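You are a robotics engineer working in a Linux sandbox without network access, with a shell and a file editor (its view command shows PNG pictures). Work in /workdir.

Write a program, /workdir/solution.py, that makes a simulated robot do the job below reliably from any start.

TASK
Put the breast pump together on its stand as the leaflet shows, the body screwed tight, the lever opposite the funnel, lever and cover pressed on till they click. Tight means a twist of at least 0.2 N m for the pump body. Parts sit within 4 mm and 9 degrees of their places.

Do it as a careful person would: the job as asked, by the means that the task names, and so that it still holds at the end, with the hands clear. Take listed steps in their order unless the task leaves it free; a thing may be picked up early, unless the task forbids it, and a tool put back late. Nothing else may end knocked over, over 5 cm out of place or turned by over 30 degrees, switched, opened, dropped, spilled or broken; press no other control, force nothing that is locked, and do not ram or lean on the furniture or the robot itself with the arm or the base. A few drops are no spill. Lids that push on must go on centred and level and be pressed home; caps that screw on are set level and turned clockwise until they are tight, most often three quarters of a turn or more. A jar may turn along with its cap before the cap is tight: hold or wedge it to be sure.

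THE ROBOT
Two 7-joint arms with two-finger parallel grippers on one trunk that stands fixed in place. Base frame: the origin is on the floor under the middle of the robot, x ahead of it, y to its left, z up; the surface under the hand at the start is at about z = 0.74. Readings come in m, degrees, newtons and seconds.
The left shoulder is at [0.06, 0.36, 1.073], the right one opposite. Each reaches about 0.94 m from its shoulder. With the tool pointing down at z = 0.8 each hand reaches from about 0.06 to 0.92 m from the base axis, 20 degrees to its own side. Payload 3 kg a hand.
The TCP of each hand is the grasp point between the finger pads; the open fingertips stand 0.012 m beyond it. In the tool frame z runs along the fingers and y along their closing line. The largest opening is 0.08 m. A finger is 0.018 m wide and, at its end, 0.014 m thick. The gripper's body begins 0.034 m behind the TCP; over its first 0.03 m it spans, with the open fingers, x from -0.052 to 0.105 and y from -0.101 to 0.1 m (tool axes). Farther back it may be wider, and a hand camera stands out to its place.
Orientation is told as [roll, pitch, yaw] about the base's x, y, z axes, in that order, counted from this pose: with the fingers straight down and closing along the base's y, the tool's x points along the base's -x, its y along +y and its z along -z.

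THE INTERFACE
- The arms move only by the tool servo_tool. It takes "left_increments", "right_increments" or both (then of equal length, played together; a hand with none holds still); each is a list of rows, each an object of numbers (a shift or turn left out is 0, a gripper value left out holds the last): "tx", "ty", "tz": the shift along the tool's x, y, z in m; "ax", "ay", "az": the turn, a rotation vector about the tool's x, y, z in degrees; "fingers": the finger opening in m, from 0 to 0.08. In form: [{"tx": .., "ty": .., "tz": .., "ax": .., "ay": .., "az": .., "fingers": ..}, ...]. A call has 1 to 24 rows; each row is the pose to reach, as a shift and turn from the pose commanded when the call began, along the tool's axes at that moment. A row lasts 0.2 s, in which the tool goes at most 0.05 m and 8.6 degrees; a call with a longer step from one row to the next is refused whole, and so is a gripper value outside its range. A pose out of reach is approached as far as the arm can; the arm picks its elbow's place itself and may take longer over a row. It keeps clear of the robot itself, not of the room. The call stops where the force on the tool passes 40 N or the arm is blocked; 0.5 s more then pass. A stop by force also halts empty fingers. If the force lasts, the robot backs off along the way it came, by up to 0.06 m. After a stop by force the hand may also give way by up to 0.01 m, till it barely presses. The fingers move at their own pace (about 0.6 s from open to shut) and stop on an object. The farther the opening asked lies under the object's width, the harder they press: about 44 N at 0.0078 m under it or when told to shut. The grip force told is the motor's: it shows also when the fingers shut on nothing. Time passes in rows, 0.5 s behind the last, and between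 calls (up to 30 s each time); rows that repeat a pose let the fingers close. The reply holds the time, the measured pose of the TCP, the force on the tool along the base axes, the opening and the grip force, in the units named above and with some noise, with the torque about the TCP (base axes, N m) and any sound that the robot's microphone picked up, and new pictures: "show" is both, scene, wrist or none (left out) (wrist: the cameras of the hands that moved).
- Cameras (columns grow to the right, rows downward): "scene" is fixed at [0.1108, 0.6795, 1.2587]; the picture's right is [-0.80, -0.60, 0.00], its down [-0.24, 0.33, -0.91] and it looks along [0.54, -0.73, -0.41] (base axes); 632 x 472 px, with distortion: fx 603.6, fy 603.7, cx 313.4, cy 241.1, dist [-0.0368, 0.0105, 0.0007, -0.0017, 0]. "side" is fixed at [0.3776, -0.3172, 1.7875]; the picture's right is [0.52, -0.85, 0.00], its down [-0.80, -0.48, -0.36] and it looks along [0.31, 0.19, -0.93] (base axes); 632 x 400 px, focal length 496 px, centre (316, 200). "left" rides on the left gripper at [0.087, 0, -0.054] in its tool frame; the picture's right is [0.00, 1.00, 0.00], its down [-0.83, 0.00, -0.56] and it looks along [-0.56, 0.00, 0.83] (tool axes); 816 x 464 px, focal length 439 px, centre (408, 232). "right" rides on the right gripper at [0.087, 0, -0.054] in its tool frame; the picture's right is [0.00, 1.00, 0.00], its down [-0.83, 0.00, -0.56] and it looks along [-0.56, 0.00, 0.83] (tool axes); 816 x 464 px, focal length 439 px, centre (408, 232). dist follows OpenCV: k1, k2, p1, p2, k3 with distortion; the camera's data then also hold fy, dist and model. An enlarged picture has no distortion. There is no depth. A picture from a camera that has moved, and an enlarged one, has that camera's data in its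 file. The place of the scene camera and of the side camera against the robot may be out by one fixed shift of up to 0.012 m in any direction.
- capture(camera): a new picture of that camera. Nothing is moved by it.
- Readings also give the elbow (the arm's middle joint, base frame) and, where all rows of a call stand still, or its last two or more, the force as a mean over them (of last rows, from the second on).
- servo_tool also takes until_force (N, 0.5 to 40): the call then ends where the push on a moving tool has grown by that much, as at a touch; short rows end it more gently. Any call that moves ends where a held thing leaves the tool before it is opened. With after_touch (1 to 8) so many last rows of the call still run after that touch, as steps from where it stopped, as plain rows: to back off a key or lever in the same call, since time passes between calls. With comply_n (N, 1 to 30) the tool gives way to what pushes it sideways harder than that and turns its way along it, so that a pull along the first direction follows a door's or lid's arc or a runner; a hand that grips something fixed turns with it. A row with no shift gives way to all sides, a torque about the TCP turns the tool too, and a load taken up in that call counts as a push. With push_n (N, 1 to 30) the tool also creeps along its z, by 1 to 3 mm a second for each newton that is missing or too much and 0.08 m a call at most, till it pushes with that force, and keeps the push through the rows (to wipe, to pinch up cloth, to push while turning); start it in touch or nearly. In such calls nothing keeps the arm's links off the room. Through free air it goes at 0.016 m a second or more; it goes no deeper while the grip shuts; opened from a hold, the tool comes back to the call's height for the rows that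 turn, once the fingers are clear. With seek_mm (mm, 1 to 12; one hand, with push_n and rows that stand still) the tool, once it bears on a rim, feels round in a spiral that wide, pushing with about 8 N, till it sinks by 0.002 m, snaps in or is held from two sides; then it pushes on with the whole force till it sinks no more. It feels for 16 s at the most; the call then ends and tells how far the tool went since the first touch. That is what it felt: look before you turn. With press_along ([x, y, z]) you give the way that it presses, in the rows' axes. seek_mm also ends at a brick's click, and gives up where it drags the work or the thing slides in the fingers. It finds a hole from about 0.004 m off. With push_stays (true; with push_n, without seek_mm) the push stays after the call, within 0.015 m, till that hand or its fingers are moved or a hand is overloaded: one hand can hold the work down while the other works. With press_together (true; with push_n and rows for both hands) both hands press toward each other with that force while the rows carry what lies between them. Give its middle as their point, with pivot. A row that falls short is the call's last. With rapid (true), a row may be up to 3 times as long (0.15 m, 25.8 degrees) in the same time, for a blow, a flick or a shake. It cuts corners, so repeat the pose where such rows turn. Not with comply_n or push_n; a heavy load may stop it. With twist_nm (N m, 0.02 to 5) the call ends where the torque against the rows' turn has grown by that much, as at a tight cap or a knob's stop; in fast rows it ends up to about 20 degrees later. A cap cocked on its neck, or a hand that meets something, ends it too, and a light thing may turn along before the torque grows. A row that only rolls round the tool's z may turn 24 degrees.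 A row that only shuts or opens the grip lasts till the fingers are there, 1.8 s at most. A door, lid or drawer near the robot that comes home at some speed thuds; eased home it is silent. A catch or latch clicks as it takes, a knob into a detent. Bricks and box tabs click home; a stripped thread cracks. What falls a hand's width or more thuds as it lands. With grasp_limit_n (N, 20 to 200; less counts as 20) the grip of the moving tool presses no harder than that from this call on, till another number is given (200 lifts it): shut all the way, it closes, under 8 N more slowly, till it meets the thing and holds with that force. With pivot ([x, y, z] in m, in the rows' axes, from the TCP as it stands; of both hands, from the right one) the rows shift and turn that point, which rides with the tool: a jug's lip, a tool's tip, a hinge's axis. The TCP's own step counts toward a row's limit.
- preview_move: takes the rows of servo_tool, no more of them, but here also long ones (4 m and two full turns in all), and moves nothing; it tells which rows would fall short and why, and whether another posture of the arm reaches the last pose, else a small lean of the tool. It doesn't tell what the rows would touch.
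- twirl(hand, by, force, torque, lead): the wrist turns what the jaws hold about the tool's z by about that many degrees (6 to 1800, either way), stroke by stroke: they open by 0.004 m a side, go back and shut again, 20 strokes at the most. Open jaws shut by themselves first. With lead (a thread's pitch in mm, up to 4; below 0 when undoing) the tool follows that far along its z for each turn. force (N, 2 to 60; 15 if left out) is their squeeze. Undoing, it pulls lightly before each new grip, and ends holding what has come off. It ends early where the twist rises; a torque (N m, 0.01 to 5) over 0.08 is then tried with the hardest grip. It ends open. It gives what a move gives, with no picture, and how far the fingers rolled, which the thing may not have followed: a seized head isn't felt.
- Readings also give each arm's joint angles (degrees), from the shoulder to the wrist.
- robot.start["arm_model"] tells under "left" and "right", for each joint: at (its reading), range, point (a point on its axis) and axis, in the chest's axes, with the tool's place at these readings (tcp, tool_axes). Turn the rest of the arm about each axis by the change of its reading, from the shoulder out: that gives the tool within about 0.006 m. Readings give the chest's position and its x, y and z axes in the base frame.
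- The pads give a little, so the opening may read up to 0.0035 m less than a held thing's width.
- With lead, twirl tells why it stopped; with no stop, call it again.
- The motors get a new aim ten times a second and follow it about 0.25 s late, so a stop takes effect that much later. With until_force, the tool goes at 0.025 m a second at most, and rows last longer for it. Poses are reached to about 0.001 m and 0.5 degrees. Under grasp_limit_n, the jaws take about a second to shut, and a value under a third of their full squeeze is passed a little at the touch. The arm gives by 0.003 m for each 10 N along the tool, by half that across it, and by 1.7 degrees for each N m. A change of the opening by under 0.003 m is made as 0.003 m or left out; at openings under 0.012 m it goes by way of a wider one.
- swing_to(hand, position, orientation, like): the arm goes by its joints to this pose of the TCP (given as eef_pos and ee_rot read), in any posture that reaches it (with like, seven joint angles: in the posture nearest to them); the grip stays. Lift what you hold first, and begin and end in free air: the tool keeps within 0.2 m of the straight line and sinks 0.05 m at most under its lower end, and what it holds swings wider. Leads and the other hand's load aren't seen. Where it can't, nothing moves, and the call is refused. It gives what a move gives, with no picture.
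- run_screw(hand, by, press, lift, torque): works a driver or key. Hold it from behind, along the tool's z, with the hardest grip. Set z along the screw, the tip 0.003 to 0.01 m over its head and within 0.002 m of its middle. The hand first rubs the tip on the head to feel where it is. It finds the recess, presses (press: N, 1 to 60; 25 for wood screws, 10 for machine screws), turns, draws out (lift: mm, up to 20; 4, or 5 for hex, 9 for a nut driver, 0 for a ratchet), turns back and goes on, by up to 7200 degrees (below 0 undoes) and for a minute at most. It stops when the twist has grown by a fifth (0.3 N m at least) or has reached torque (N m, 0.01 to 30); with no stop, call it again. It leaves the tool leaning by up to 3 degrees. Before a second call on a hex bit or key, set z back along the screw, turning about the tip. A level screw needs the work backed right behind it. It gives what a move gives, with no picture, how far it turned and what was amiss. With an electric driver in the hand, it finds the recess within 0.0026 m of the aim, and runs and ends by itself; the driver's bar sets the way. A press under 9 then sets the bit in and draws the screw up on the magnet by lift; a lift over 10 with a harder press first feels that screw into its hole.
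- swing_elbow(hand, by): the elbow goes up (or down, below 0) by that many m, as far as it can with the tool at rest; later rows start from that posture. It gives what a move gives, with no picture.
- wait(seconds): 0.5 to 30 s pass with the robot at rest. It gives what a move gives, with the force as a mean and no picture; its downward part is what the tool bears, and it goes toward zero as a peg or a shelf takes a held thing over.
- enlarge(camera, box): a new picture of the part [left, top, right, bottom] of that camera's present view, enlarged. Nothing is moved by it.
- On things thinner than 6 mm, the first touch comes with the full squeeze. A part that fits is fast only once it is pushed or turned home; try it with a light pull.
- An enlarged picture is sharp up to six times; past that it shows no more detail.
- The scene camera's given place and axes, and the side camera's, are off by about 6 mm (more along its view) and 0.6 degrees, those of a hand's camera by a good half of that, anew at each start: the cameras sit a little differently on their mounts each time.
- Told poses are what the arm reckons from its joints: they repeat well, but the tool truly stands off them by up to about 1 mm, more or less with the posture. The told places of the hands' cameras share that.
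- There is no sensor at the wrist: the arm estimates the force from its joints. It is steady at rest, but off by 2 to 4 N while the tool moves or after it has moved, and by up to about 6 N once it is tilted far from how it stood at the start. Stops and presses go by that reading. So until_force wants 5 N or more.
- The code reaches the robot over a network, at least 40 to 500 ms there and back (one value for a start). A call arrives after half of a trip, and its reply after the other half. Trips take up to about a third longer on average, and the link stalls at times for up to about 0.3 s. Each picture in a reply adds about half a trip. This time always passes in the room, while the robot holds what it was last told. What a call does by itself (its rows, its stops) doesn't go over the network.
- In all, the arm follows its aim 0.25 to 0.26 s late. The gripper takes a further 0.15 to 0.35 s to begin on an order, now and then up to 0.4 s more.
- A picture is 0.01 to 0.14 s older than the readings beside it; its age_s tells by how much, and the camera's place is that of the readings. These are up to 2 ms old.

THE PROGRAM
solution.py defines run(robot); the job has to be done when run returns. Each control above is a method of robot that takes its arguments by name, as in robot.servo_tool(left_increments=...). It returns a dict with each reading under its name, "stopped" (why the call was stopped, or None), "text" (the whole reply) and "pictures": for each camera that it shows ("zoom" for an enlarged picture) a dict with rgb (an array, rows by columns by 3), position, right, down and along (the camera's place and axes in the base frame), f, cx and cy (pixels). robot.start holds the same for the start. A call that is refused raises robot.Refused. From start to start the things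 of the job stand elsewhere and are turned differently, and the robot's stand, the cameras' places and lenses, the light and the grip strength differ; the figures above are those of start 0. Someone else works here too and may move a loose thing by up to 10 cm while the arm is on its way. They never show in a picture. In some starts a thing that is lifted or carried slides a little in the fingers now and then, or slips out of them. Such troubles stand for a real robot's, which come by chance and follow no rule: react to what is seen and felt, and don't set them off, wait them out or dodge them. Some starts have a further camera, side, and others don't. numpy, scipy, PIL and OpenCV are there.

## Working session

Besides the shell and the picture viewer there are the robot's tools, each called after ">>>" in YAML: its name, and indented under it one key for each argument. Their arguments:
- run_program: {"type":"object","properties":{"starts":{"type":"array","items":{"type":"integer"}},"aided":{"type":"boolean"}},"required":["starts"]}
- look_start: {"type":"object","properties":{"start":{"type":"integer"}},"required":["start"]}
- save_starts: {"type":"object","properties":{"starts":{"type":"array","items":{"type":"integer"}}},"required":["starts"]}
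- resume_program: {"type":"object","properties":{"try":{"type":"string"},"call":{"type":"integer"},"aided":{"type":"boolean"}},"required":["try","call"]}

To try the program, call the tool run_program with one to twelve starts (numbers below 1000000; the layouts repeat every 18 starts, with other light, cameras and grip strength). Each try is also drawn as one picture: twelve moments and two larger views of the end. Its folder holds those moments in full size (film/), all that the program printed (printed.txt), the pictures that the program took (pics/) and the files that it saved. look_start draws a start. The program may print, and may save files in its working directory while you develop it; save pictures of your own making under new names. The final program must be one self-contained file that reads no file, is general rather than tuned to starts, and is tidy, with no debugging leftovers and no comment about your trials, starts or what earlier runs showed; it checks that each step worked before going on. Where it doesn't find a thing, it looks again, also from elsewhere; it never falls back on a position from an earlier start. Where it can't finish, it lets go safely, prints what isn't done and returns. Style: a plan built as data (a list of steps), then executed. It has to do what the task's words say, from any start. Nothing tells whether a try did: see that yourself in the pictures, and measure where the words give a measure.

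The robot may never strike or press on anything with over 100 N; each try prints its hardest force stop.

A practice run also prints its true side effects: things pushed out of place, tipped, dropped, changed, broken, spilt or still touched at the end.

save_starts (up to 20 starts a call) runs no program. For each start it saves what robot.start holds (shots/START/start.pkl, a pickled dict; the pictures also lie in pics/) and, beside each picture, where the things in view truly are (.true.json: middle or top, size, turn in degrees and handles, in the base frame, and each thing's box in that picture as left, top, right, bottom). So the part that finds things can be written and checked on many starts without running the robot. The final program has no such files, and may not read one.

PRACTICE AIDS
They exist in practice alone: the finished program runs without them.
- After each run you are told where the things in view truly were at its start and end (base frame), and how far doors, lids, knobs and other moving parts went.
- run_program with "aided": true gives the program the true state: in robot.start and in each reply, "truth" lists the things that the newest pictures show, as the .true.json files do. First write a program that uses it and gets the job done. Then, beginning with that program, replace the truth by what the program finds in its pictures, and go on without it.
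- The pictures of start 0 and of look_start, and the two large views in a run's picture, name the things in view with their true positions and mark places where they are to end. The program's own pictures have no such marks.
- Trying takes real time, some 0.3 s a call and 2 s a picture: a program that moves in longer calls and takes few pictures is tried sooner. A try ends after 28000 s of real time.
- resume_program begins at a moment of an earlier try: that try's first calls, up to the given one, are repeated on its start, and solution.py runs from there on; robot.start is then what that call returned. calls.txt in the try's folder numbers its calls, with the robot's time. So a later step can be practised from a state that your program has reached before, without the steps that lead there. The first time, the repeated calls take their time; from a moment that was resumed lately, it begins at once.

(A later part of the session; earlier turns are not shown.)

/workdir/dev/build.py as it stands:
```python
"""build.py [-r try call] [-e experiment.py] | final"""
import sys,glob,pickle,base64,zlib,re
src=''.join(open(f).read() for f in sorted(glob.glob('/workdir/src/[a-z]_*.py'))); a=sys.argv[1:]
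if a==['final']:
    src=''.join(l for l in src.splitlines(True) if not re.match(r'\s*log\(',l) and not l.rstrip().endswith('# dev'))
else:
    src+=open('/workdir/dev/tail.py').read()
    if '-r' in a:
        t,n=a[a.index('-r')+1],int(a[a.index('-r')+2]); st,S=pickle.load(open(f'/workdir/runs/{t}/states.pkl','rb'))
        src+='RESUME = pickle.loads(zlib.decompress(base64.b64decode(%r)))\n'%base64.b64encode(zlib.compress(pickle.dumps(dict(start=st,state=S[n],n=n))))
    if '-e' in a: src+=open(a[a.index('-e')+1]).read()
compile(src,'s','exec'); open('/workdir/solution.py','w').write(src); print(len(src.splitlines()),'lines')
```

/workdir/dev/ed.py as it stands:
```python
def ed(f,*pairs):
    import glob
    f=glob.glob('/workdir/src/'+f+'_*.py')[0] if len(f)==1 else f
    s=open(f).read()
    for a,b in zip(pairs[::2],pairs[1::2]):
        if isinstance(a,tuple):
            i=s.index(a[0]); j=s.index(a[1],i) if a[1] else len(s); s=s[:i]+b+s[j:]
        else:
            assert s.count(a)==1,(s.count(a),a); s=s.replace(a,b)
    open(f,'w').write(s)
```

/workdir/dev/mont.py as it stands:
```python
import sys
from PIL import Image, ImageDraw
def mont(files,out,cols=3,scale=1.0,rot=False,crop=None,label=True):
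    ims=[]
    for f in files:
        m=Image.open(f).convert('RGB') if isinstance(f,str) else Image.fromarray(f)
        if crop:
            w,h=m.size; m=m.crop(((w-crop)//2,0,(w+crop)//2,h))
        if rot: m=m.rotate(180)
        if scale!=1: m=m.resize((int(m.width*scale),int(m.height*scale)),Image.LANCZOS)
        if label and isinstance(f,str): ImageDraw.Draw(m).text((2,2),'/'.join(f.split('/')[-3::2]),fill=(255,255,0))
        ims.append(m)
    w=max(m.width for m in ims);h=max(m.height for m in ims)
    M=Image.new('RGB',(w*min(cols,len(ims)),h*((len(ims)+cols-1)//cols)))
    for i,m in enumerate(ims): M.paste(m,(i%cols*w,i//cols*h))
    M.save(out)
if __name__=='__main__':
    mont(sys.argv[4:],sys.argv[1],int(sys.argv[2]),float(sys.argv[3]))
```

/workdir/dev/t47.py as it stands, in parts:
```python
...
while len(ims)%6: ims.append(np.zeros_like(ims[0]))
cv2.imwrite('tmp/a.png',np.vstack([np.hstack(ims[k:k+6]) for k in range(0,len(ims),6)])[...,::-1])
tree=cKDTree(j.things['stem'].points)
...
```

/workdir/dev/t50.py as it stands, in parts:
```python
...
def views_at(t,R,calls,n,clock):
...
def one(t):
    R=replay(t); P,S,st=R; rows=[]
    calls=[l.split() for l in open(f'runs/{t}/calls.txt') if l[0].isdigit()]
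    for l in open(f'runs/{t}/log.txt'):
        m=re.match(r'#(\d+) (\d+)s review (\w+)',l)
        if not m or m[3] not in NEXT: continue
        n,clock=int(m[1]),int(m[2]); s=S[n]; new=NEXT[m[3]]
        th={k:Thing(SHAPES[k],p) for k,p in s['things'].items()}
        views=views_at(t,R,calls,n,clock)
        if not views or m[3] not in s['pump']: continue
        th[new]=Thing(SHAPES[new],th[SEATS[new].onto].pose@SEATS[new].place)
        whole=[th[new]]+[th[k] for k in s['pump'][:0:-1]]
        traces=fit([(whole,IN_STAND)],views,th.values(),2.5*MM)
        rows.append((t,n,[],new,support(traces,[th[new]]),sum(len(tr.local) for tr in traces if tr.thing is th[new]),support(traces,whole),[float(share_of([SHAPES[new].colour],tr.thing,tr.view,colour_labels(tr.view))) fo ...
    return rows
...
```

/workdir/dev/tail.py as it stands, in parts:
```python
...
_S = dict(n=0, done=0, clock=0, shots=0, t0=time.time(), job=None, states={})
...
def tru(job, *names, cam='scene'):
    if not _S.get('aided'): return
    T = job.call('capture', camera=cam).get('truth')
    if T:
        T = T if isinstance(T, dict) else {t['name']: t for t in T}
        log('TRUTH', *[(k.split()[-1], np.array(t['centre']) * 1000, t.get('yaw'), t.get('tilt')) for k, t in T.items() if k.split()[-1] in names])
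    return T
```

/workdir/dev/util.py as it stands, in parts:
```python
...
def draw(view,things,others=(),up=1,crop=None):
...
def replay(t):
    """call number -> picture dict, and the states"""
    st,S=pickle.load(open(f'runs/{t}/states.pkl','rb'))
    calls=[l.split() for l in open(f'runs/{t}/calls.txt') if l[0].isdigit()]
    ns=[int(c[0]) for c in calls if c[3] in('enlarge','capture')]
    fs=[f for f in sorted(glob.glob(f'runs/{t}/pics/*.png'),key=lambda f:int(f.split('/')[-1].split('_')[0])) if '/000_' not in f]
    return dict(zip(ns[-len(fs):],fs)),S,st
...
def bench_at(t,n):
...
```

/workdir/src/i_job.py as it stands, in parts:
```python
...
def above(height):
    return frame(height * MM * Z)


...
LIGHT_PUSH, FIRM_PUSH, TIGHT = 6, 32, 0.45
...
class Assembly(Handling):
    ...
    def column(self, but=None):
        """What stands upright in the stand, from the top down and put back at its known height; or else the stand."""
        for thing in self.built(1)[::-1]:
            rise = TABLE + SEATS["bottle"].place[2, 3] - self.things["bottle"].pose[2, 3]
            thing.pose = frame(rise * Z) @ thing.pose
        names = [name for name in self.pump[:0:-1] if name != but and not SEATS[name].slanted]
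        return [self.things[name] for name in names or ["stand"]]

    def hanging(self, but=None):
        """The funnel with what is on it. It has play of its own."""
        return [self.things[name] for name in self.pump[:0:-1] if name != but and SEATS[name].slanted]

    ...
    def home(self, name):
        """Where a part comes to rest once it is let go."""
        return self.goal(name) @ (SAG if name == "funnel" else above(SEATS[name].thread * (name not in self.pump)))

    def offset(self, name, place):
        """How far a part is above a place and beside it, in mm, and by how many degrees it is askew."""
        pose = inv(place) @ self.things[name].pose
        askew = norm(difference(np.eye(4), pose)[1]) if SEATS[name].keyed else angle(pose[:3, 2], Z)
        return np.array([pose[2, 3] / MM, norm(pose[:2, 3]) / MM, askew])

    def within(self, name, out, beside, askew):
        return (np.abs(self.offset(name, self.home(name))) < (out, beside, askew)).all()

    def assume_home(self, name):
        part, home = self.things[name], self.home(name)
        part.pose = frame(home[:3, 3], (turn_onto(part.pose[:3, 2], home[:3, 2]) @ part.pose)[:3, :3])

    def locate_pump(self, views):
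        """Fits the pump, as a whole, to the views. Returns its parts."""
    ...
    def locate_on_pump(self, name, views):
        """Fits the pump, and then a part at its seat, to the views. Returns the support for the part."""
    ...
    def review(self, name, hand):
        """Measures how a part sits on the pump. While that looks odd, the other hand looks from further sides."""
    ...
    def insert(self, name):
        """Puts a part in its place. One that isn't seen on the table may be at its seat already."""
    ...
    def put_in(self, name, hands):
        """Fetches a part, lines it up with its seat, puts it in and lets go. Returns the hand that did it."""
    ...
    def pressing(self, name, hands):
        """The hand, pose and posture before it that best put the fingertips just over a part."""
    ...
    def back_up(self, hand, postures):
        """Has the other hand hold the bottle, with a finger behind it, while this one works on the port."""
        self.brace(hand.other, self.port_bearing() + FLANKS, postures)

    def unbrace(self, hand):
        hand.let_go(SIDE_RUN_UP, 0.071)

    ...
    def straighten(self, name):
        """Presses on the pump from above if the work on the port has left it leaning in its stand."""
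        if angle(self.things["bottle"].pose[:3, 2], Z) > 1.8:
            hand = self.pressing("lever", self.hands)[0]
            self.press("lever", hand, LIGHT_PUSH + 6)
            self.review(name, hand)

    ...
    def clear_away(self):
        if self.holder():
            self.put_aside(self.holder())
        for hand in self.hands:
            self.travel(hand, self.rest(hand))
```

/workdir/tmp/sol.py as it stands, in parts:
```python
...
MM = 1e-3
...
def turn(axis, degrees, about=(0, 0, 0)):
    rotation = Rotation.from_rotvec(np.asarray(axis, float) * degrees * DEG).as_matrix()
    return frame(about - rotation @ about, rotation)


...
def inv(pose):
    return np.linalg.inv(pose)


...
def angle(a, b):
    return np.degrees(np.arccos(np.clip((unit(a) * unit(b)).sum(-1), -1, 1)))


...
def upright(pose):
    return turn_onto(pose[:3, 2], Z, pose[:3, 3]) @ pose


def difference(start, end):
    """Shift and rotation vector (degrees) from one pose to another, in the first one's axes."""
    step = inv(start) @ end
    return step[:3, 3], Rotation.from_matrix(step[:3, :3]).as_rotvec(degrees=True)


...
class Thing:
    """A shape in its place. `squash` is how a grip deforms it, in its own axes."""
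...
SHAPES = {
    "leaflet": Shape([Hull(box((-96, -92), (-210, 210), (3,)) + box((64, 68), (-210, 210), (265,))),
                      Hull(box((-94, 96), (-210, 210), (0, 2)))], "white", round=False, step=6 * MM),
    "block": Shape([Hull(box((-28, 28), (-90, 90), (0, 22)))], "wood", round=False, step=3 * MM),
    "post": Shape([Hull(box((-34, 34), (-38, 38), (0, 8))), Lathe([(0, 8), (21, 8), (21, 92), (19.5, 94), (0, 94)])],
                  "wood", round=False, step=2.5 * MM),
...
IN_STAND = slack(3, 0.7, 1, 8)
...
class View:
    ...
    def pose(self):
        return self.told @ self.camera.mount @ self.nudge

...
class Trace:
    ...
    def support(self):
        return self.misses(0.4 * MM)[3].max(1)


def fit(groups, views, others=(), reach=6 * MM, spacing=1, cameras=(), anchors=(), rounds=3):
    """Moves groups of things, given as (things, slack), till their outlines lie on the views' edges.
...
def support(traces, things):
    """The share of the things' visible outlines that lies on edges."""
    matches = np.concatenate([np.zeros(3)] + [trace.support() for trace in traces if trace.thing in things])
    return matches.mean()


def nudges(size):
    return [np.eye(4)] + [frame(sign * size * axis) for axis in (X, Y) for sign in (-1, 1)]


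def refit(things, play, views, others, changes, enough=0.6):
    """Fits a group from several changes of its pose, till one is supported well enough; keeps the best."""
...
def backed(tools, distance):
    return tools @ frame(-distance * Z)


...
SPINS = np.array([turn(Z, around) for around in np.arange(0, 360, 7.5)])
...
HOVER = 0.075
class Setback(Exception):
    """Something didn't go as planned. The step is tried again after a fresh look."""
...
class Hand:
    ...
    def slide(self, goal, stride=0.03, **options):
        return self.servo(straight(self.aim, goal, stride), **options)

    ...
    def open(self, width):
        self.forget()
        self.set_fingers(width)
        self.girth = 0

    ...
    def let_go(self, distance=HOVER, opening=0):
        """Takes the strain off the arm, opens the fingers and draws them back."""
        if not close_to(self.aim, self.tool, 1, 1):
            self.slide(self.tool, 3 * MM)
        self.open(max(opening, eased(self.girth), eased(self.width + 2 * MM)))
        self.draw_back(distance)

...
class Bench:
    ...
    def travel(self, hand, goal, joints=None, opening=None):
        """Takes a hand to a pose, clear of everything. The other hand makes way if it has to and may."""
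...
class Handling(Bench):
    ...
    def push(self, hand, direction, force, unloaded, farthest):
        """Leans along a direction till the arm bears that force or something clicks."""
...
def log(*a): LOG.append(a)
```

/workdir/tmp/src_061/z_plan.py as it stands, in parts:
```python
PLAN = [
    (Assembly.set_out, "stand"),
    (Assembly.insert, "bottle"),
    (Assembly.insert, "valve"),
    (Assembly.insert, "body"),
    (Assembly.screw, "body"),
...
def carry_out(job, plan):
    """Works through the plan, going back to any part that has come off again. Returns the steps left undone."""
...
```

```bash
cd /workdir && python3 - <<'EOF'
import sys; sys.path.insert(0,'dev')
from ed import ed
ed('i', ('            wider = [upright(foot)','        _S["found"] = [found]  # dev\n        if found < 0.33:'),
'''            leaning = [upright(foot) @ turn(spin[:3, 0], 4) for spin in SPINS[::6]]
            wider = (leaning + ([] if self.hanging() else spun[5:])) @ inv(whole[-1].pose)
            found = refit(whole, IN_STAND, views, others, [*nudges(10 * MM), *wider], 0.55)
''',
('    def straighten(self, name):','    # -------------------------------------------------------------- after a setback'),
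'''    def straighten(self, name):
        """Sets the pump upright if the work on the port has left it wedged aslant in its stand."""
        bottle, holder = self.things["bottle"], self.fitter.other
        for _ in range(4):
            self.review(name, self.hover(name, [self.fitter]))
            log("lean", angle(bottle.pose[:3, 2], Z))
            if angle(bottle.pose[:3, 2], Z) < 2.2:
                return
            self.back_up(self.fitter, self.fitter.joints)
            holder.slide(upright(bottle.pose) @ inv(bottle.pose) @ holder.aim, 2 * MM)
            self.unbrace(holder)
        raise Setback("the pump leans in its stand")

''',
'''        if self.holder() or not self.within(name, 14, 7, 20):
            hand = self.put_in(name, hands)
        else:
            hand, tool, joints = self.pressing(name, hands)
            self.travel(hand, backed(tool, HOVER), joints, 0.08)
''','''        at_seat = not self.holder() and self.within(name, 14, 7, 20)
        hand = self.hover(name, hands) if at_seat else self.put_in(name, hands)
''',
'''    def press(self, name, hand, force):
''','''    def hover(self, name, hands):
        """Brings one of the hands over a part on the pump, and returns it."""
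        hand, tool, joints = self.pressing(name, hands)
        self.travel(hand, backed(tool, HOVER), joints, 0.08)
        return hand

    def press(self, name, hand, force):
''')
EOF
cat > dev/t53.py <<'EOF'
from util import *
from t50 import views_at
import re
sol._S={}; sol.shot=lambda *a:''
t='061_start182'; R=replay(t); calls=[l.split() for l in open(f'runs/{t}/calls.txt') if l[0].isdigit()]
for n,clock in ((631,1236),(715,1441),(799,1644),(883,1847),(967,2049),(1051,2253),(1066,2285)):
    j=bench_at(t,n-1); views=views_at(t,R,calls,n-1,clock) ; views=views_at(t,R,calls,n,clock); t0=time.time()
    j.things.setdefault('cover',Thing(SHAPES['cover'],j.home('cover')))
    try: f=j.locate_on_pump('cover',views)
    except Setback as e: f=e
    b=j.things['bottle'].pose
    print(n,len(views),f,sol._S['found'],angle(b[:3,2],Z),j.things['stem'].centre*1000,j.offset('cover',j.home('cover')),round(time.time()-t0))
EOF
python3 dev/t53.py
```

```text
631 2 the pump isn't where it was [np.float64(0.2387665715103943)] 2.6392800507204184 [496.86 107.37 926.46] [-7.76  7.82  4.75] 6
715 2 the pump isn't where it was [np.float64(0.3019991938437086)] 6.319919442235808 [497.32 107.98 925.46] [-4.71 13.29  7.  ] 7
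799 2 0.7923999553639124 [np.float64(0.33927934851205005), np.float64(0.1720288197888588), array([0.47, 2.8 , 4.59])] 5.292839748263088 [496.23 106.49 925.01] [0.44 4.68 7.92] 7
883 2 the pump isn't where it was [np.float64(0.2903950618716378)] 4.509955856857503 [496.99 107.16 925.89] [-5.17  9.91  4.52] 6
967 2 0.7932980002909291 [np.float64(0.3352909142975232), np.float64(0.16311252680586508), array([0.38, 3.21, 5.06])] 5.310321507680523 [496.52 106.5  925.02] [0.42 4.75 7.59] 7
1051 2 0.7804906109726439 [np.float64(0.34025667062981796), np.float64(0.14516211553284886), array([-0.18,  2.49,  4.49])] 4.996940154251103 [496.62 106.43 925.09] [-0.64  0.88  3.05] 7
1066 2 0.7943159639467021 [np.float64(0.5202927741845417), np.float64(0.6682409872258895), array([0.04, 0.85, 0.44])] 4.694745232703407 [496.73 106.6  924.43] [0.12 0.06 0.07] 3
```

```bash
cd /workdir && cat > dev/t54.py <<'EOF'
from util import *
from t50 import views_at
sol._S={}; sol.shot=lambda *a:''
t='061_start182'; R=replay(t); calls=[l.split() for l in open(f'runs/{t}/calls.txt') if l[0].isdigit()]
a=bench_at(t,630); j=bench_at(t,1068)
for k in j.pump: print(k,(j.things[k].pose-a.things[k].pose)[:3,3]*1000,difference(a.things[k].pose,j.things[k].pose)[1])
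ims=[]
for n,clock in ((631,1236),(715,1441)):
    j=bench_at(t,1068); views=views_at(t,R,calls,n,clock)
    whole=j.hanging()+j.column()
    tr=fit([(whole,IN_STAND)],views,j.things.values(),2.5*MM)
    print(n,support(tr,whole),[(k,round(support(tr,[j.things[k]]),2),sum(len(x.local) for x in tr if x.thing is j.things[k])) for k in j.pump])
    ims+=[cv2.resize(draw(v,whole,j.things.values()),(816,464))[::-1,::-1] for v in views]
    j.pump.pop(); whole=j.hanging()+j.column(); j.things['cover'].pose=a.things['cover'].pose
    tr=fit([(whole,IN_STAND)],views,j.things.values(),2.5*MM)
    print(n,support(tr,whole),[(k,round(support(tr,[j.things[k]]),2),sum(len(x.local) for x in tr if x.thing is j.things[k])) for k in j.pump])
cv2.imwrite('tmp/a.png',np.vstack([np.hstack(ims[:2]),np.hstack(ims[2:])])[...,::-1])
EOF
rm -f tmp/a.png; python3 dev/t54.py
```

```text
stand [-2.49 -2.58  0.  ] [0. 0. 0.]
bottle [-2.61 -3.93  0.  ] [-2.65  3.92  1.5 ]
valve [ 2.06  0.92 -0.29] [-4.66  0.92  1.46]
body [ 2.03  0.89 -0.29] [-0.58  4.71  1.47]
diaphragm [ 5.64  4.63 -0.49] [-3.37  3.34  1.48]
stem [ 5.91  4.94 -0.57] [-3.36  3.36  1.44]
lever [ 6.02  5.01 -0.5 ] [-0.57  4.71  1.47]
funnel [ 5.15  4.81 -2.86] [-1.47  3.93  0.81]
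cushion [ 5.65  5.19 -3.7 ] [-2.82  3.11  0.81]
cover [ 7.09  6.33 -5.87] [-2.63  3.38 39.71]
631 0.6515477815824322 [('stand', np.float64(0.0), 0), ('bottle', np.float64(0.59), 11), ('valve', np.float64(0.0), 0), ('body', np.float64(0.62), 192), ('diaphragm', np.float64(0.0), 0), ('stem', np.float64(0.66), 80), ('lever', np.float64(0.41), 126), ('funnel', np.float64(0.6), 118), ('cushion', np.float64(0.0), 0), ('cover', np.float64(0.8), 240)]
631 0.31655826825260874 [('stand', np.float64(0.0), 0), ('bottle', np.float64(0.63), 10), ('valve', np.float64(0.0), 0), ('body', np.float64(0.54), 152), ('diaphragm', np.float64(0.0), 0), ('stem', np.float64(0.75), 80), ('lever', np.float64(0.5), 106), ('funnel', np.float64(0.19), 372), ('cushion', np.float64(0.0), 157)]
715 0.6294063094932398 [('stand', np.float64(0.0), 0), ('bottle', np.float64(0.68), 22), ('valve', np.float64(0.0), 0), ('body', np.float64(0.55), 158), ('diaphragm', np.float64(0.0), 0), ('stem', np.float64(0.72), 97), ('lever', np.float64(0.47), 152), ('funnel', np.float64(0.45), 99), ('cushion', np.float64(0.0), 0), ('cover', np.float64(0.77), 253)]
715 0.30255860421093445 [('stand', np.float64(0.0), 0), ('bottle', np.float64(0.69), 23), ('valve', np.float64(0.0), 0), ('body', np.float64(0.51), 146), ('diaphragm', np.float64(0.0), 0), ('stem', np.float64(0.74), 97), ('lever', np.float64(0.58), 139), ('funnel', np.float64(0.13), 458), ('cushion', np.float64(0.05), 194)]
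```

View /workdir/tmp/a.png

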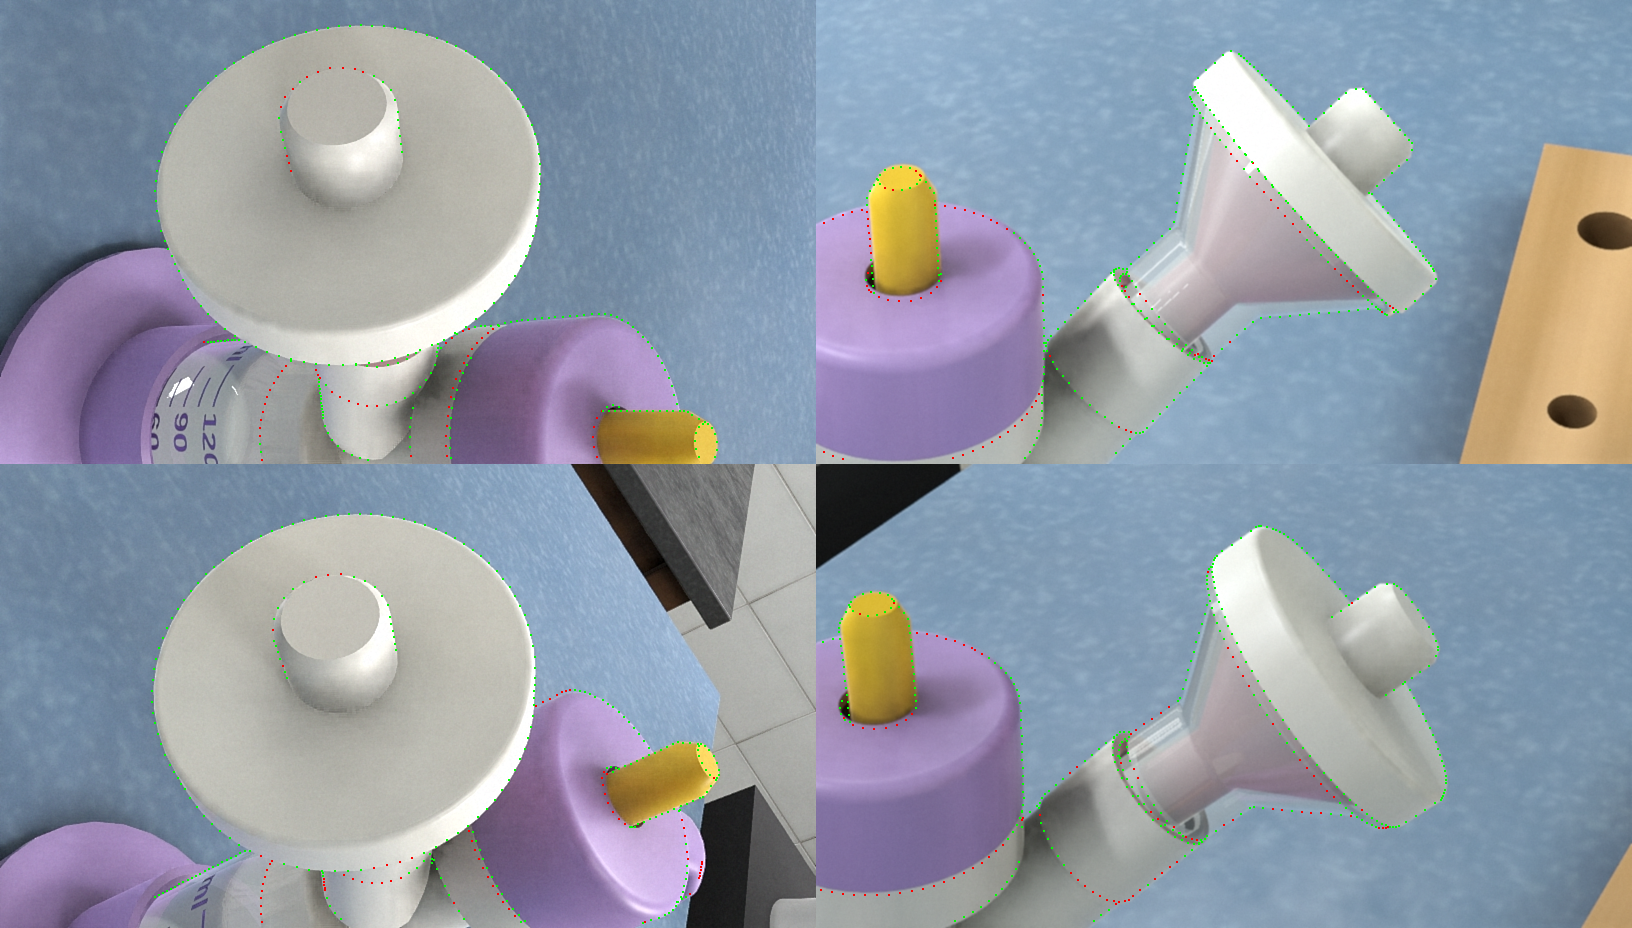

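```bash
cd /workdir && python3 - <<'EOF'
import sys; sys.path.insert(0,'dev')
from ed import ed
ed('c','anchors=(), rounds=3):','anchors=(), riders=(), rounds=3):',
'''    Returns the traces of the things.
''','''    Riders move with the first group, but aren't traced. Returns the traces of the things.
''',
'            for thing, k in owner.items():\n','            for thing, k in (owner | dict.fromkeys(riders, 0)).items():\n',
('def refit(','    return best[0]'),'''def refit(things, play, views, others, changes, enough=0.6, riders=()):
    """Fits a group from several changes of its pose, till one is supported well enough; keeps the best."""
    starts, best = {thing: thing.pose for thing in (*things, *riders)}, (-1, None)
    for change, reach in [(changes[0], 2.5 * MM)] + [(change, 6 * MM) for change in changes]:
        for thing, start in starts.items():
            thing.pose = change @ start
        found = support(fit([(things, play)], views, others, reach, riders=riders), things)
        if found > best[0] + 0.025:
            best = found, [thing.pose for thing in starts]
        if best[0] > enough:
            break
    for thing, pose in zip(starts, best[1]):
        thing.pose = pose
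''')
ed('i','''    def locate_pump(self, views):
        """Fits the pump, as a whole, to the views. Returns its parts."""
''','''    def locate_pump(self, views, *riders):
        """Fits the pump, as a whole, to the views. Returns its parts."""
''','@ inv(foot)], 0.66)','@ inv(foot)], 0.66, riders)','*wider], 0.55)','*wider], 0.55, riders)',
'''        self.assume_home(name)
        self.locate_pump(views)
''','''        self.assume_home(name)
        self.locate_pump(views, part)
''')
EOF
python3 dev/t53.py
```

```text
631 2 0.808560375722744 [np.float64(0.45942635779312185), np.float64(0.580726407660408), array([-1.11,  1.65,  2.91])] 4.907809581381069 [496.41 106.49 924.68] [0.11 0.73 0.09] 3
715 2 0.792103108627864 [np.float64(0.5285068607633923), np.float64(0.5248603187039298), array([-0.72,  1.74,  1.63])] 4.9561916442932095 [496.4  106.6  924.81] [0.18 0.55 0.16] 3
799 2 0.7823948755044692 [np.float64(0.4909713092939865), np.float64(0.5147574134605901), array([-1.16,  2.46,  1.51])] 4.938979423903345 [496.28 106.57 924.97] [0.16 0.6  0.23] 3
883 2 0.7829090172707737 [np.float64(0.5277430076545178), np.float64(0.5118476140595494), array([-0.54,  1.54,  1.62])] 4.958709787075252 [496.53 106.41 925.04] [0.16 0.54 0.21] 3
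967 2 0.783246264686264 [np.float64(0.5193777115216738), np.float64(0.5042693889007761), array([-0.69,  1.85,  1.92])] 4.929984962882335 [496.59 106.6  925.02] [0.15 0.58 0.22] 3
1051 2 0.7802599200542879 [np.float64(0.5585898514122621), np.float64(0.5122194941275223), array([0.69, 2.19, 2.25])] 4.884927736102106 [496.61 106.39 925.07] [-0.84  1.44  2.72] 3
1066 2 0.7943159639467021 [np.float64(0.5202927741845417), np.float64(0.6682409872258895), array([0.04, 0.85, 0.44])] 4.694745232703407 [496.73 106.6  924.43] [0.12 0.06 0.07] 4
```

```bash
cd /workdir && cat > dev/x9.py <<'EOF'
def EXPERIMENT(robot):
    job = Assembly(robot); job.surveyed = True
    hand = job.fitter; other = hand.other
    def T(what):
        log(what); tru(job, 'stand', 'bottle', 'stem', 'cover')
    hand.let_go(); T('back')
    for k, (around, tilt) in enumerate(((0, 6), (90, 6), (-50, 6))):
        if k: job.back_up(hand, hand.joints)
        body, foot = job.things['body'].pose, job.things['bottle'].pose[:3, 3]
        way = (turn(Z, around) @ body)[:3, 0]
        other.slide(turn(np.cross(Z, way), tilt, foot + 0.0235 * way) @ other.aim, 2 * MM)
        job.unbrace(other); T(('wedged', around, tilt))
        _S['done'] = len(PLAN) - (1 if k else 2)
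        log(carry_out(job, PLAN)); T('after')
    job.clear_away()
EOF
python3 dev/build.py -r 061_start182 620 -e dev/x9.py
```

```text
2335 lines
```

>>> resume_program:
  try: "061_start182"
  call: 619
  aided: true

```text
start 182: the program ran to its end; ended at 1398 s after 99 calls; force stops 0; side effects: none; picture: runs/064_start182/film.png
truly, at the start (base frame, m): pump stand middle [0.492, 0.101, 0.763], turned 111.0 degrees; collecting bottle middle [0.644, 0.15, 0.787], turned 149.0 degrees; pump valve middle [0.729, 0.253, 0.752], turned -13.0 degrees; pump diaphragm middle [0.499, -0.082, 0.752], turned 104.0 degrees; pump stem middle [0.584, -0.123, 0.763], turned -49.0 degrees; pump funnel middle [0.42, 0.238, 0.769], turned 3.0 degrees; funnel cushion middle [0.71, 0.364, 0.762], turned 21.0 degrees; pump body middle [0.504, 0.385, 0.76], turned -93.0 degrees; pump lever middle [0.729, -0.026, 0.761], turned 77.0 degrees; funnel cover middle [0.774, 0.116, 0.752], turned 98.0 degrees; funnel block middle [0.61, 0.325, 0.751], turned -90.0 degrees; lever post middle [0.69, -0.22, 0.787], turned -90.0 degrees
truly, at the end (base frame, m): pump stand middle [0.488, 0.098, 0.763], turned 110.0 degrees; collecting bottle middle [0.488, 0.098, 0.799], turned 119.0 degrees; pump stem middle [0.489, 0.097, 0.924], turned -61.0 degrees; pump funnel middle [0.541, 0.13, 0.909], turned -20.0 degrees; funnel cushion middle [0.546, 0.133, 0.913], turned 17.0 degrees; pump body middle [0.504, 0.107, 0.873], turned -149.0 degrees; pump lever middle [0.471, 0.086, 0.879], turned -146.0 degrees; funnel cover middle [0.565, 0.144, 0.932], turned 83.0 degrees; funnel block middle [0.61, 0.325, 0.751], turned -90.0 degrees
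```

```bash
cd /workdir && cat runs/064_start182/log.txt | cut -c1-250
```

```text
#625 1224s back
#626 1224s TRUTH (stand [491 100 763] 111 0) (bottle [490 99 799] 128 0) (stem [489 100 924] -47 0) (cover [558 157 932] 89 50)
#630 1232s (wedged 0 6)
#631 1232s TRUTH (stand [491 100 763] 111 0) (bottle [492 102 800] 128 4) (stem [499 108 925] -45 4) (cover [567 166 927] 92 54)
#631 1232s STEP insert cover 0
#633 1237s watch right 0.377 (0.377 [0.61 -0.04 1.12] [-0 -20.8 105.1])
#637 1241s review cover 0.793 (0.479 0.569 [0.84 0.65 1.2]) [0.1 0.54 0.14] 1 v637.jpg
#638 1241s TRUTH (bottle [492 102 800] 128 4) (funnel [545 147 906] -16 54) (body [510 117 873] -140 4) (cover [567 166 927] 92 54)
#638 1241s STEP straighten cover 0
#640 1253s watch right 0.212 (0.212 [0.62 -0.03 1.12] [-0 -20.8 105.1])
#642 1253s review cover 0.793 (0.61 0.621 [1.3 2.2 1.4]) [-0.3 1.6 0.5] 1 v642.jpg
#643 1253s TRUTH (bottle [492 102 800] 128 4) (funnel [545 147 906] -16 54) (body [510 117 873] -140 4) (cover [567 166 927] 92 54)
#643 1253s lean 4.97
#643 1253s brace right 136 0 2.44 [126.5] 2.44
#648 1270s grip 51.5 53 [0.05 -0.22 0.13] 31.8
#655 1281s watch right 0.463 (0.463 [0.62 -0.03 1.12] [-0 -20.8 105.1])
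#659 1285s review cover 0.797 (0.558 0.618 [1.4 2.8 2]) [-0.33 1.37 0.67] 1 v659.jpg
#660 1285s TRUTH (bottle [492 101 800] 127 4) (funnel [545 145 906] -17 55) (body [510 116 873] -141 4) (cover [568 164 927] 91 55)
#660 1285s lean 3.93
#660 1285s brace right 133 0 2.44 [126.5] 2.44
#665 1302s grip 52.2 53 [-0.03 -0.09 0.25] 32.4
#671 1311s watch right 0.463 (0.463 [0.62 -0.04 1.12] [-0 -20.8 105.1])
#675 1315s review cover 0.796 (0.63 0.596 [0.3 0.59 0.81]) [-0.21 0.52 0.58] 1 v675.jpg
#676 1315s TRUTH (bottle [489 99 799] 126 0) (funnel [538 138 909] -16 51) (body [504 110 873] -142 0) (cover [560 155 932] 88 51)
#676 1315s lean 0.148
#676 1315s ()
#676 1315s after
#677 1315s TRUTH (stand [490 99 763] 111 0) (bottle [489 99 799] 126 0) (stem [489 99 924] -51 0) (cover [560 155 932] 88 51)
#677 1315s brace right 130 0 2.45 [131.3] 2.45
#682 1333s grip 52.2 53 [0.26 -0.22 -0.23] 31.4
#687 1341s (wedged 90 6)
#688 1341s TRUTH (stand [489 99 763] 110 0) (bottle [488 98 799] 117 0) (stem [489 97 924] -60 0) (cover [567 141 932] 81 50)
#688 1341s STEP straighten cover 0
#690 1344s watch right 0.404 (0.404 [0.61 -0.04 1.12] [-0 -20.8 105.1])
#694 1348s review cover 0.813 (0.576 0.564 [-0.5 2.2 1.7]) [-0.07 0.07 0.38] 1 v694.jpg
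#695 1348s TRUTH (bottle [488 98 799] 117 0) (funnel [543 128 909] -22 50) (body [504 107 873] -151 0) (cover [567 141 932] 81 50)
#695 1348s lean 0.753
#695 1348s ()
#695 1348s after
#696 1348s TRUTH (stand [489 99 763] 110 0) (bottle [488 98 799] 117 0) (stem [489 97 924] -60 0) (cover [567 141 932] 81 50)
#696 1348s brace right 125 0 2.51 [126.3] 2.51
#701 1366s grip 51.7 53 [-0.06 -0.18 0.17] 31.5
#706 1374s (wedged -50 6)
#707 1374s TRUTH (stand [488 98 763] 110 0) (bottle [488 98 799] 119 0) (stem [489 97 924] -61 0) (cover [565 144 932] 83 50)
#707 1374s STEP straighten cover 0
#709 1377s watch right 0.4 (0.4 [0.62 -0.06 1.12] [-0 -20.8 105.1])
#713 1382s review cover 0.787 (0.619 0.583 [0.6 1.3 1.8]) [-0.14 0.2 0.48] 1 v713.jpg
#714 1382s TRUTH (bottle [488 98 799] 119 0) (funnel [541 130 909] -20 50) (body [504 107 873] -149 0) (cover [565 144 932] 83 50)
#714 1382s lean 0.961
#714 1382s ()
#714 1382s after
#715 1382s TRUTH (stand [488 98 763] 110 0) (bottle [488 98 799] 119 0) (stem [489 97 924] -61 0) (cover [565 144 932] 83 50)
#719 1398s END real 243 cpu 29.9
```

```bash
cd /workdir && python3 - <<'EOF'
import sys; sys.path.insert(0,'dev')
from ed import ed
ed('i','''            holder.slide(upright(bottle.pose) @ inv(bottle.pose) @ holder.aim, 2 * MM)
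''','''            self.push(holder, -Z, LIGHT_PUSH, holder.force, 3 * MM)
            holder.slide(above(-1.5) @ upright(bottle.pose) @ inv(bottle.pose) @ holder.aim, 2 * MM)
''')
ed('dev/x9.py','((0, 6), (90, 6), (-50, 6))','((0, 6), (20, 8), (-20, 8), (0, 7))')
EOF
python3 dev/build.py -r 061_start182 620 -e dev/x9.py
```

```text
2336 lines
```

>>> resume_program:
  try: "061_start182"
  call: 619
  aided: true

```text
start 182: the program ran to its end; ended at 1439 s after 123 calls; force stops 0; side effects: none; picture: runs/065_start182/film.png
truly, at the start (base frame, m): pump stand middle [0.492, 0.101, 0.763], turned 111.0 degrees; collecting bottle middle [0.644, 0.15, 0.787], turned 149.0 degrees; pump valve middle [0.729, 0.253, 0.752], turned -13.0 degrees; pump diaphragm middle [0.499, -0.082, 0.752], turned 104.0 degrees; pump stem middle [0.584, -0.123, 0.763], turned -49.0 degrees; pump funnel middle [0.42, 0.238, 0.769], turned 3.0 degrees; funnel cushion middle [0.71, 0.364, 0.762], turned 21.0 degrees; pump body middle [0.504, 0.385, 0.76], turned -93.0 degrees; pump lever middle [0.729, -0.026, 0.761], turned 77.0 degrees; funnel cover middle [0.774, 0.116, 0.752], turned 98.0 degrees; funnel block middle [0.61, 0.325, 0.751], turned -90.0 degrees; lever post middle [0.69, -0.22, 0.787], turned -90.0 degrees
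truly, at the end (base frame, m): pump stand middle [0.49, 0.1, 0.763], turned 110.0 degrees; collecting bottle middle [0.49, 0.099, 0.799], turned 132.0 degrees; pump diaphragm middle [0.49, 0.099, 0.909], turned 104.0 degrees; pump stem middle [0.49, 0.099, 0.924], turned -48.0 degrees; pump funnel middle [0.535, 0.142, 0.909], turned -2.0 degrees; funnel cushion middle [0.539, 0.146, 0.912], turned 44.0 degrees; pump body middle [0.503, 0.111, 0.873], turned -136.0 degrees; pump lever middle [0.475, 0.084, 0.879], turned -135.0 degrees; funnel cover middle [0.556, 0.161, 0.931], turned 102.0 degrees; funnel block middle [0.61, 0.325, 0.751], turned -90.0 degrees
```

```bash
cd /workdir && cat runs/065_start182/log.txt | grep -v "watch\|TRUTH (bottle" | cut -c1-200
```

```text
#625 1224s back
#626 1224s TRUTH (stand [491 100 763] 111 0) (bottle [490 99 799] 128 0) (stem [489 100 924] -47 0) (cover [558 157 932] 89 50)
#630 1232s (wedged 0 6)
#631 1232s TRUTH (stand [491 100 763] 111 0) (bottle [492 102 801] 129 4) (stem [499 109 925] -43 4) (cover [567 167 926] 92 55)
#631 1232s STEP insert cover 0
#637 1241s review cover 0.79 (0.484 0.61 [0.5 1.6 1.5]) [-0.05 0.42 0.24] 1 v637.jpg
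#638 1241s STEP straighten cover 0
#642 1252s review cover 0.791 (0.624 0.578 [1.24 0.62 0.69]) [0.01 0.35 0.23] 1 v642.jpg
#643 1252s lean 4.31
#643 1252s brace right 134 0 2.44 [128.8] 2.44
#648 1268s grip 52.2 53 [-0.39 -0.21 0.02] 31.6
#648 1268s push 0 0 give 0.338 [0 0 0] 52.2
#649 1270s push 2.98 0.8 give 1.52 [-0.6 -0.5 3] 49.5
#650 1272s push 5.59 1 give 2.31 [-0.2 0.8 5.6] 49.5
#661 1287s review cover 0.797 (0.631 0.608 [0.08 0.73 0.84]) [-0.17 0.32 0.54] 1 v661.jpg
#662 1287s lean 0.673
#662 1287s ()
#662 1287s after
#663 1287s TRUTH (stand [491 100 763] 111 0) (bottle [490 100 799] 127 0) (stem [491 99 924] -50 0) (cover [560 156 932] 89 51)
#663 1287s brace right 132 0 2.43 [133.6] 2.43
#668 1304s grip 52 53 [-0.14 -0.51 -0.11] 31.7
#673 1313s (wedged 20 8)
#674 1313s TRUTH (stand [491 100 763] 110 0) (bottle [490 99 799] 128 0) (stem [490 98 924] -50 0) (cover [559 158 931] 95 51)
#674 1313s STEP straighten cover 0
#680 1320s review cover 0.813 (0.618 0.622 [0.3 0.4 1.7]) [-0.18 0.64 0.49] 1 v680.jpg
#681 1320s lean 0.463
#681 1320s ()
#681 1320s after
#682 1320s TRUTH (stand [491 100 763] 110 0) (bottle [490 99 799] 128 0) (stem [490 98 924] -50 0) (cover [559 158 931] 95 51)
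#682 1320s brace right 133 0 2.43 [114.6] 2.43
#687 1337s grip 52.2 53 [0.1 -0.29 0.52] 32
#692 1346s (wedged -20 8)
#693 1346s TRUTH (stand [491 100 763] 111 0) (bottle [490 100 799] 131 0) (stem [489 99 924] -46 1) (cover [555 162 931] 101 51)
#693 1346s STEP straighten cover 0
#699 1353s review cover 0.807 (0.622 0.635 [0.6 0.5 2]) [-0.17 0.82 0.46] 1 v699.jpg
#700 1353s lean 0.369
#700 1353s ()
#700 1353s after
#701 1353s TRUTH (stand [491 100 763] 111 0) (bottle [490 100 799] 131 0) (stem [489 99 924] -46 1) (cover [555 162 931] 101 51)
#701 1353s brace right 136 0 2.42 [114.5] 2.42
#706 1371s grip 52 53 [-0.31 0.03 -0.42] 31.8
#711 1379s (wedged 0 7)
#712 1379s TRUTH (stand [490 100 763] 110 0) (bottle [491 101 801] 133 4) (stem [498 107 925] -47 5) (cover [562 172 926] 106 56)
#712 1379s STEP straighten cover 0
#718 1387s review cover 0.798 (0.576 0.578 [1 2.6 2.1]) [-0.14 0.97 0.43] 1 v718.jpg
#719 1387s lean 3.9
#719 1387s brace right 139 0 2.43 [112.8] 2.43
#724 1404s grip 52.2 53 [0.11 -0.11 -0.02] 31.6
#724 1404s push 0 0 give -0.093 [0 0 0] 52.2
#725 1406s push 3.15 0.9 give 0.987 [-0.2 -0.3 3.2] 49.5
#726 1408s push 6.36 1.2 give 1.63 [-1.9 -0.6 6.4] 49.5
#737 1423s review cover 0.796 (0.609 0.589 [0.51 0.94 0.77]) [-0.17 0.61 0.47] 1 v737.jpg
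#738 1423s lean 0.449
#738 1423s ()
#738 1423s after
#739 1423s TRUTH (stand [490 100 763] 110 0) (bottle [490 99 799] 132 0) (stem [490 99 924] -48 0) (cover [556 161 931] 102 51)
#743 1438s END real 325 cpu 33.2
```

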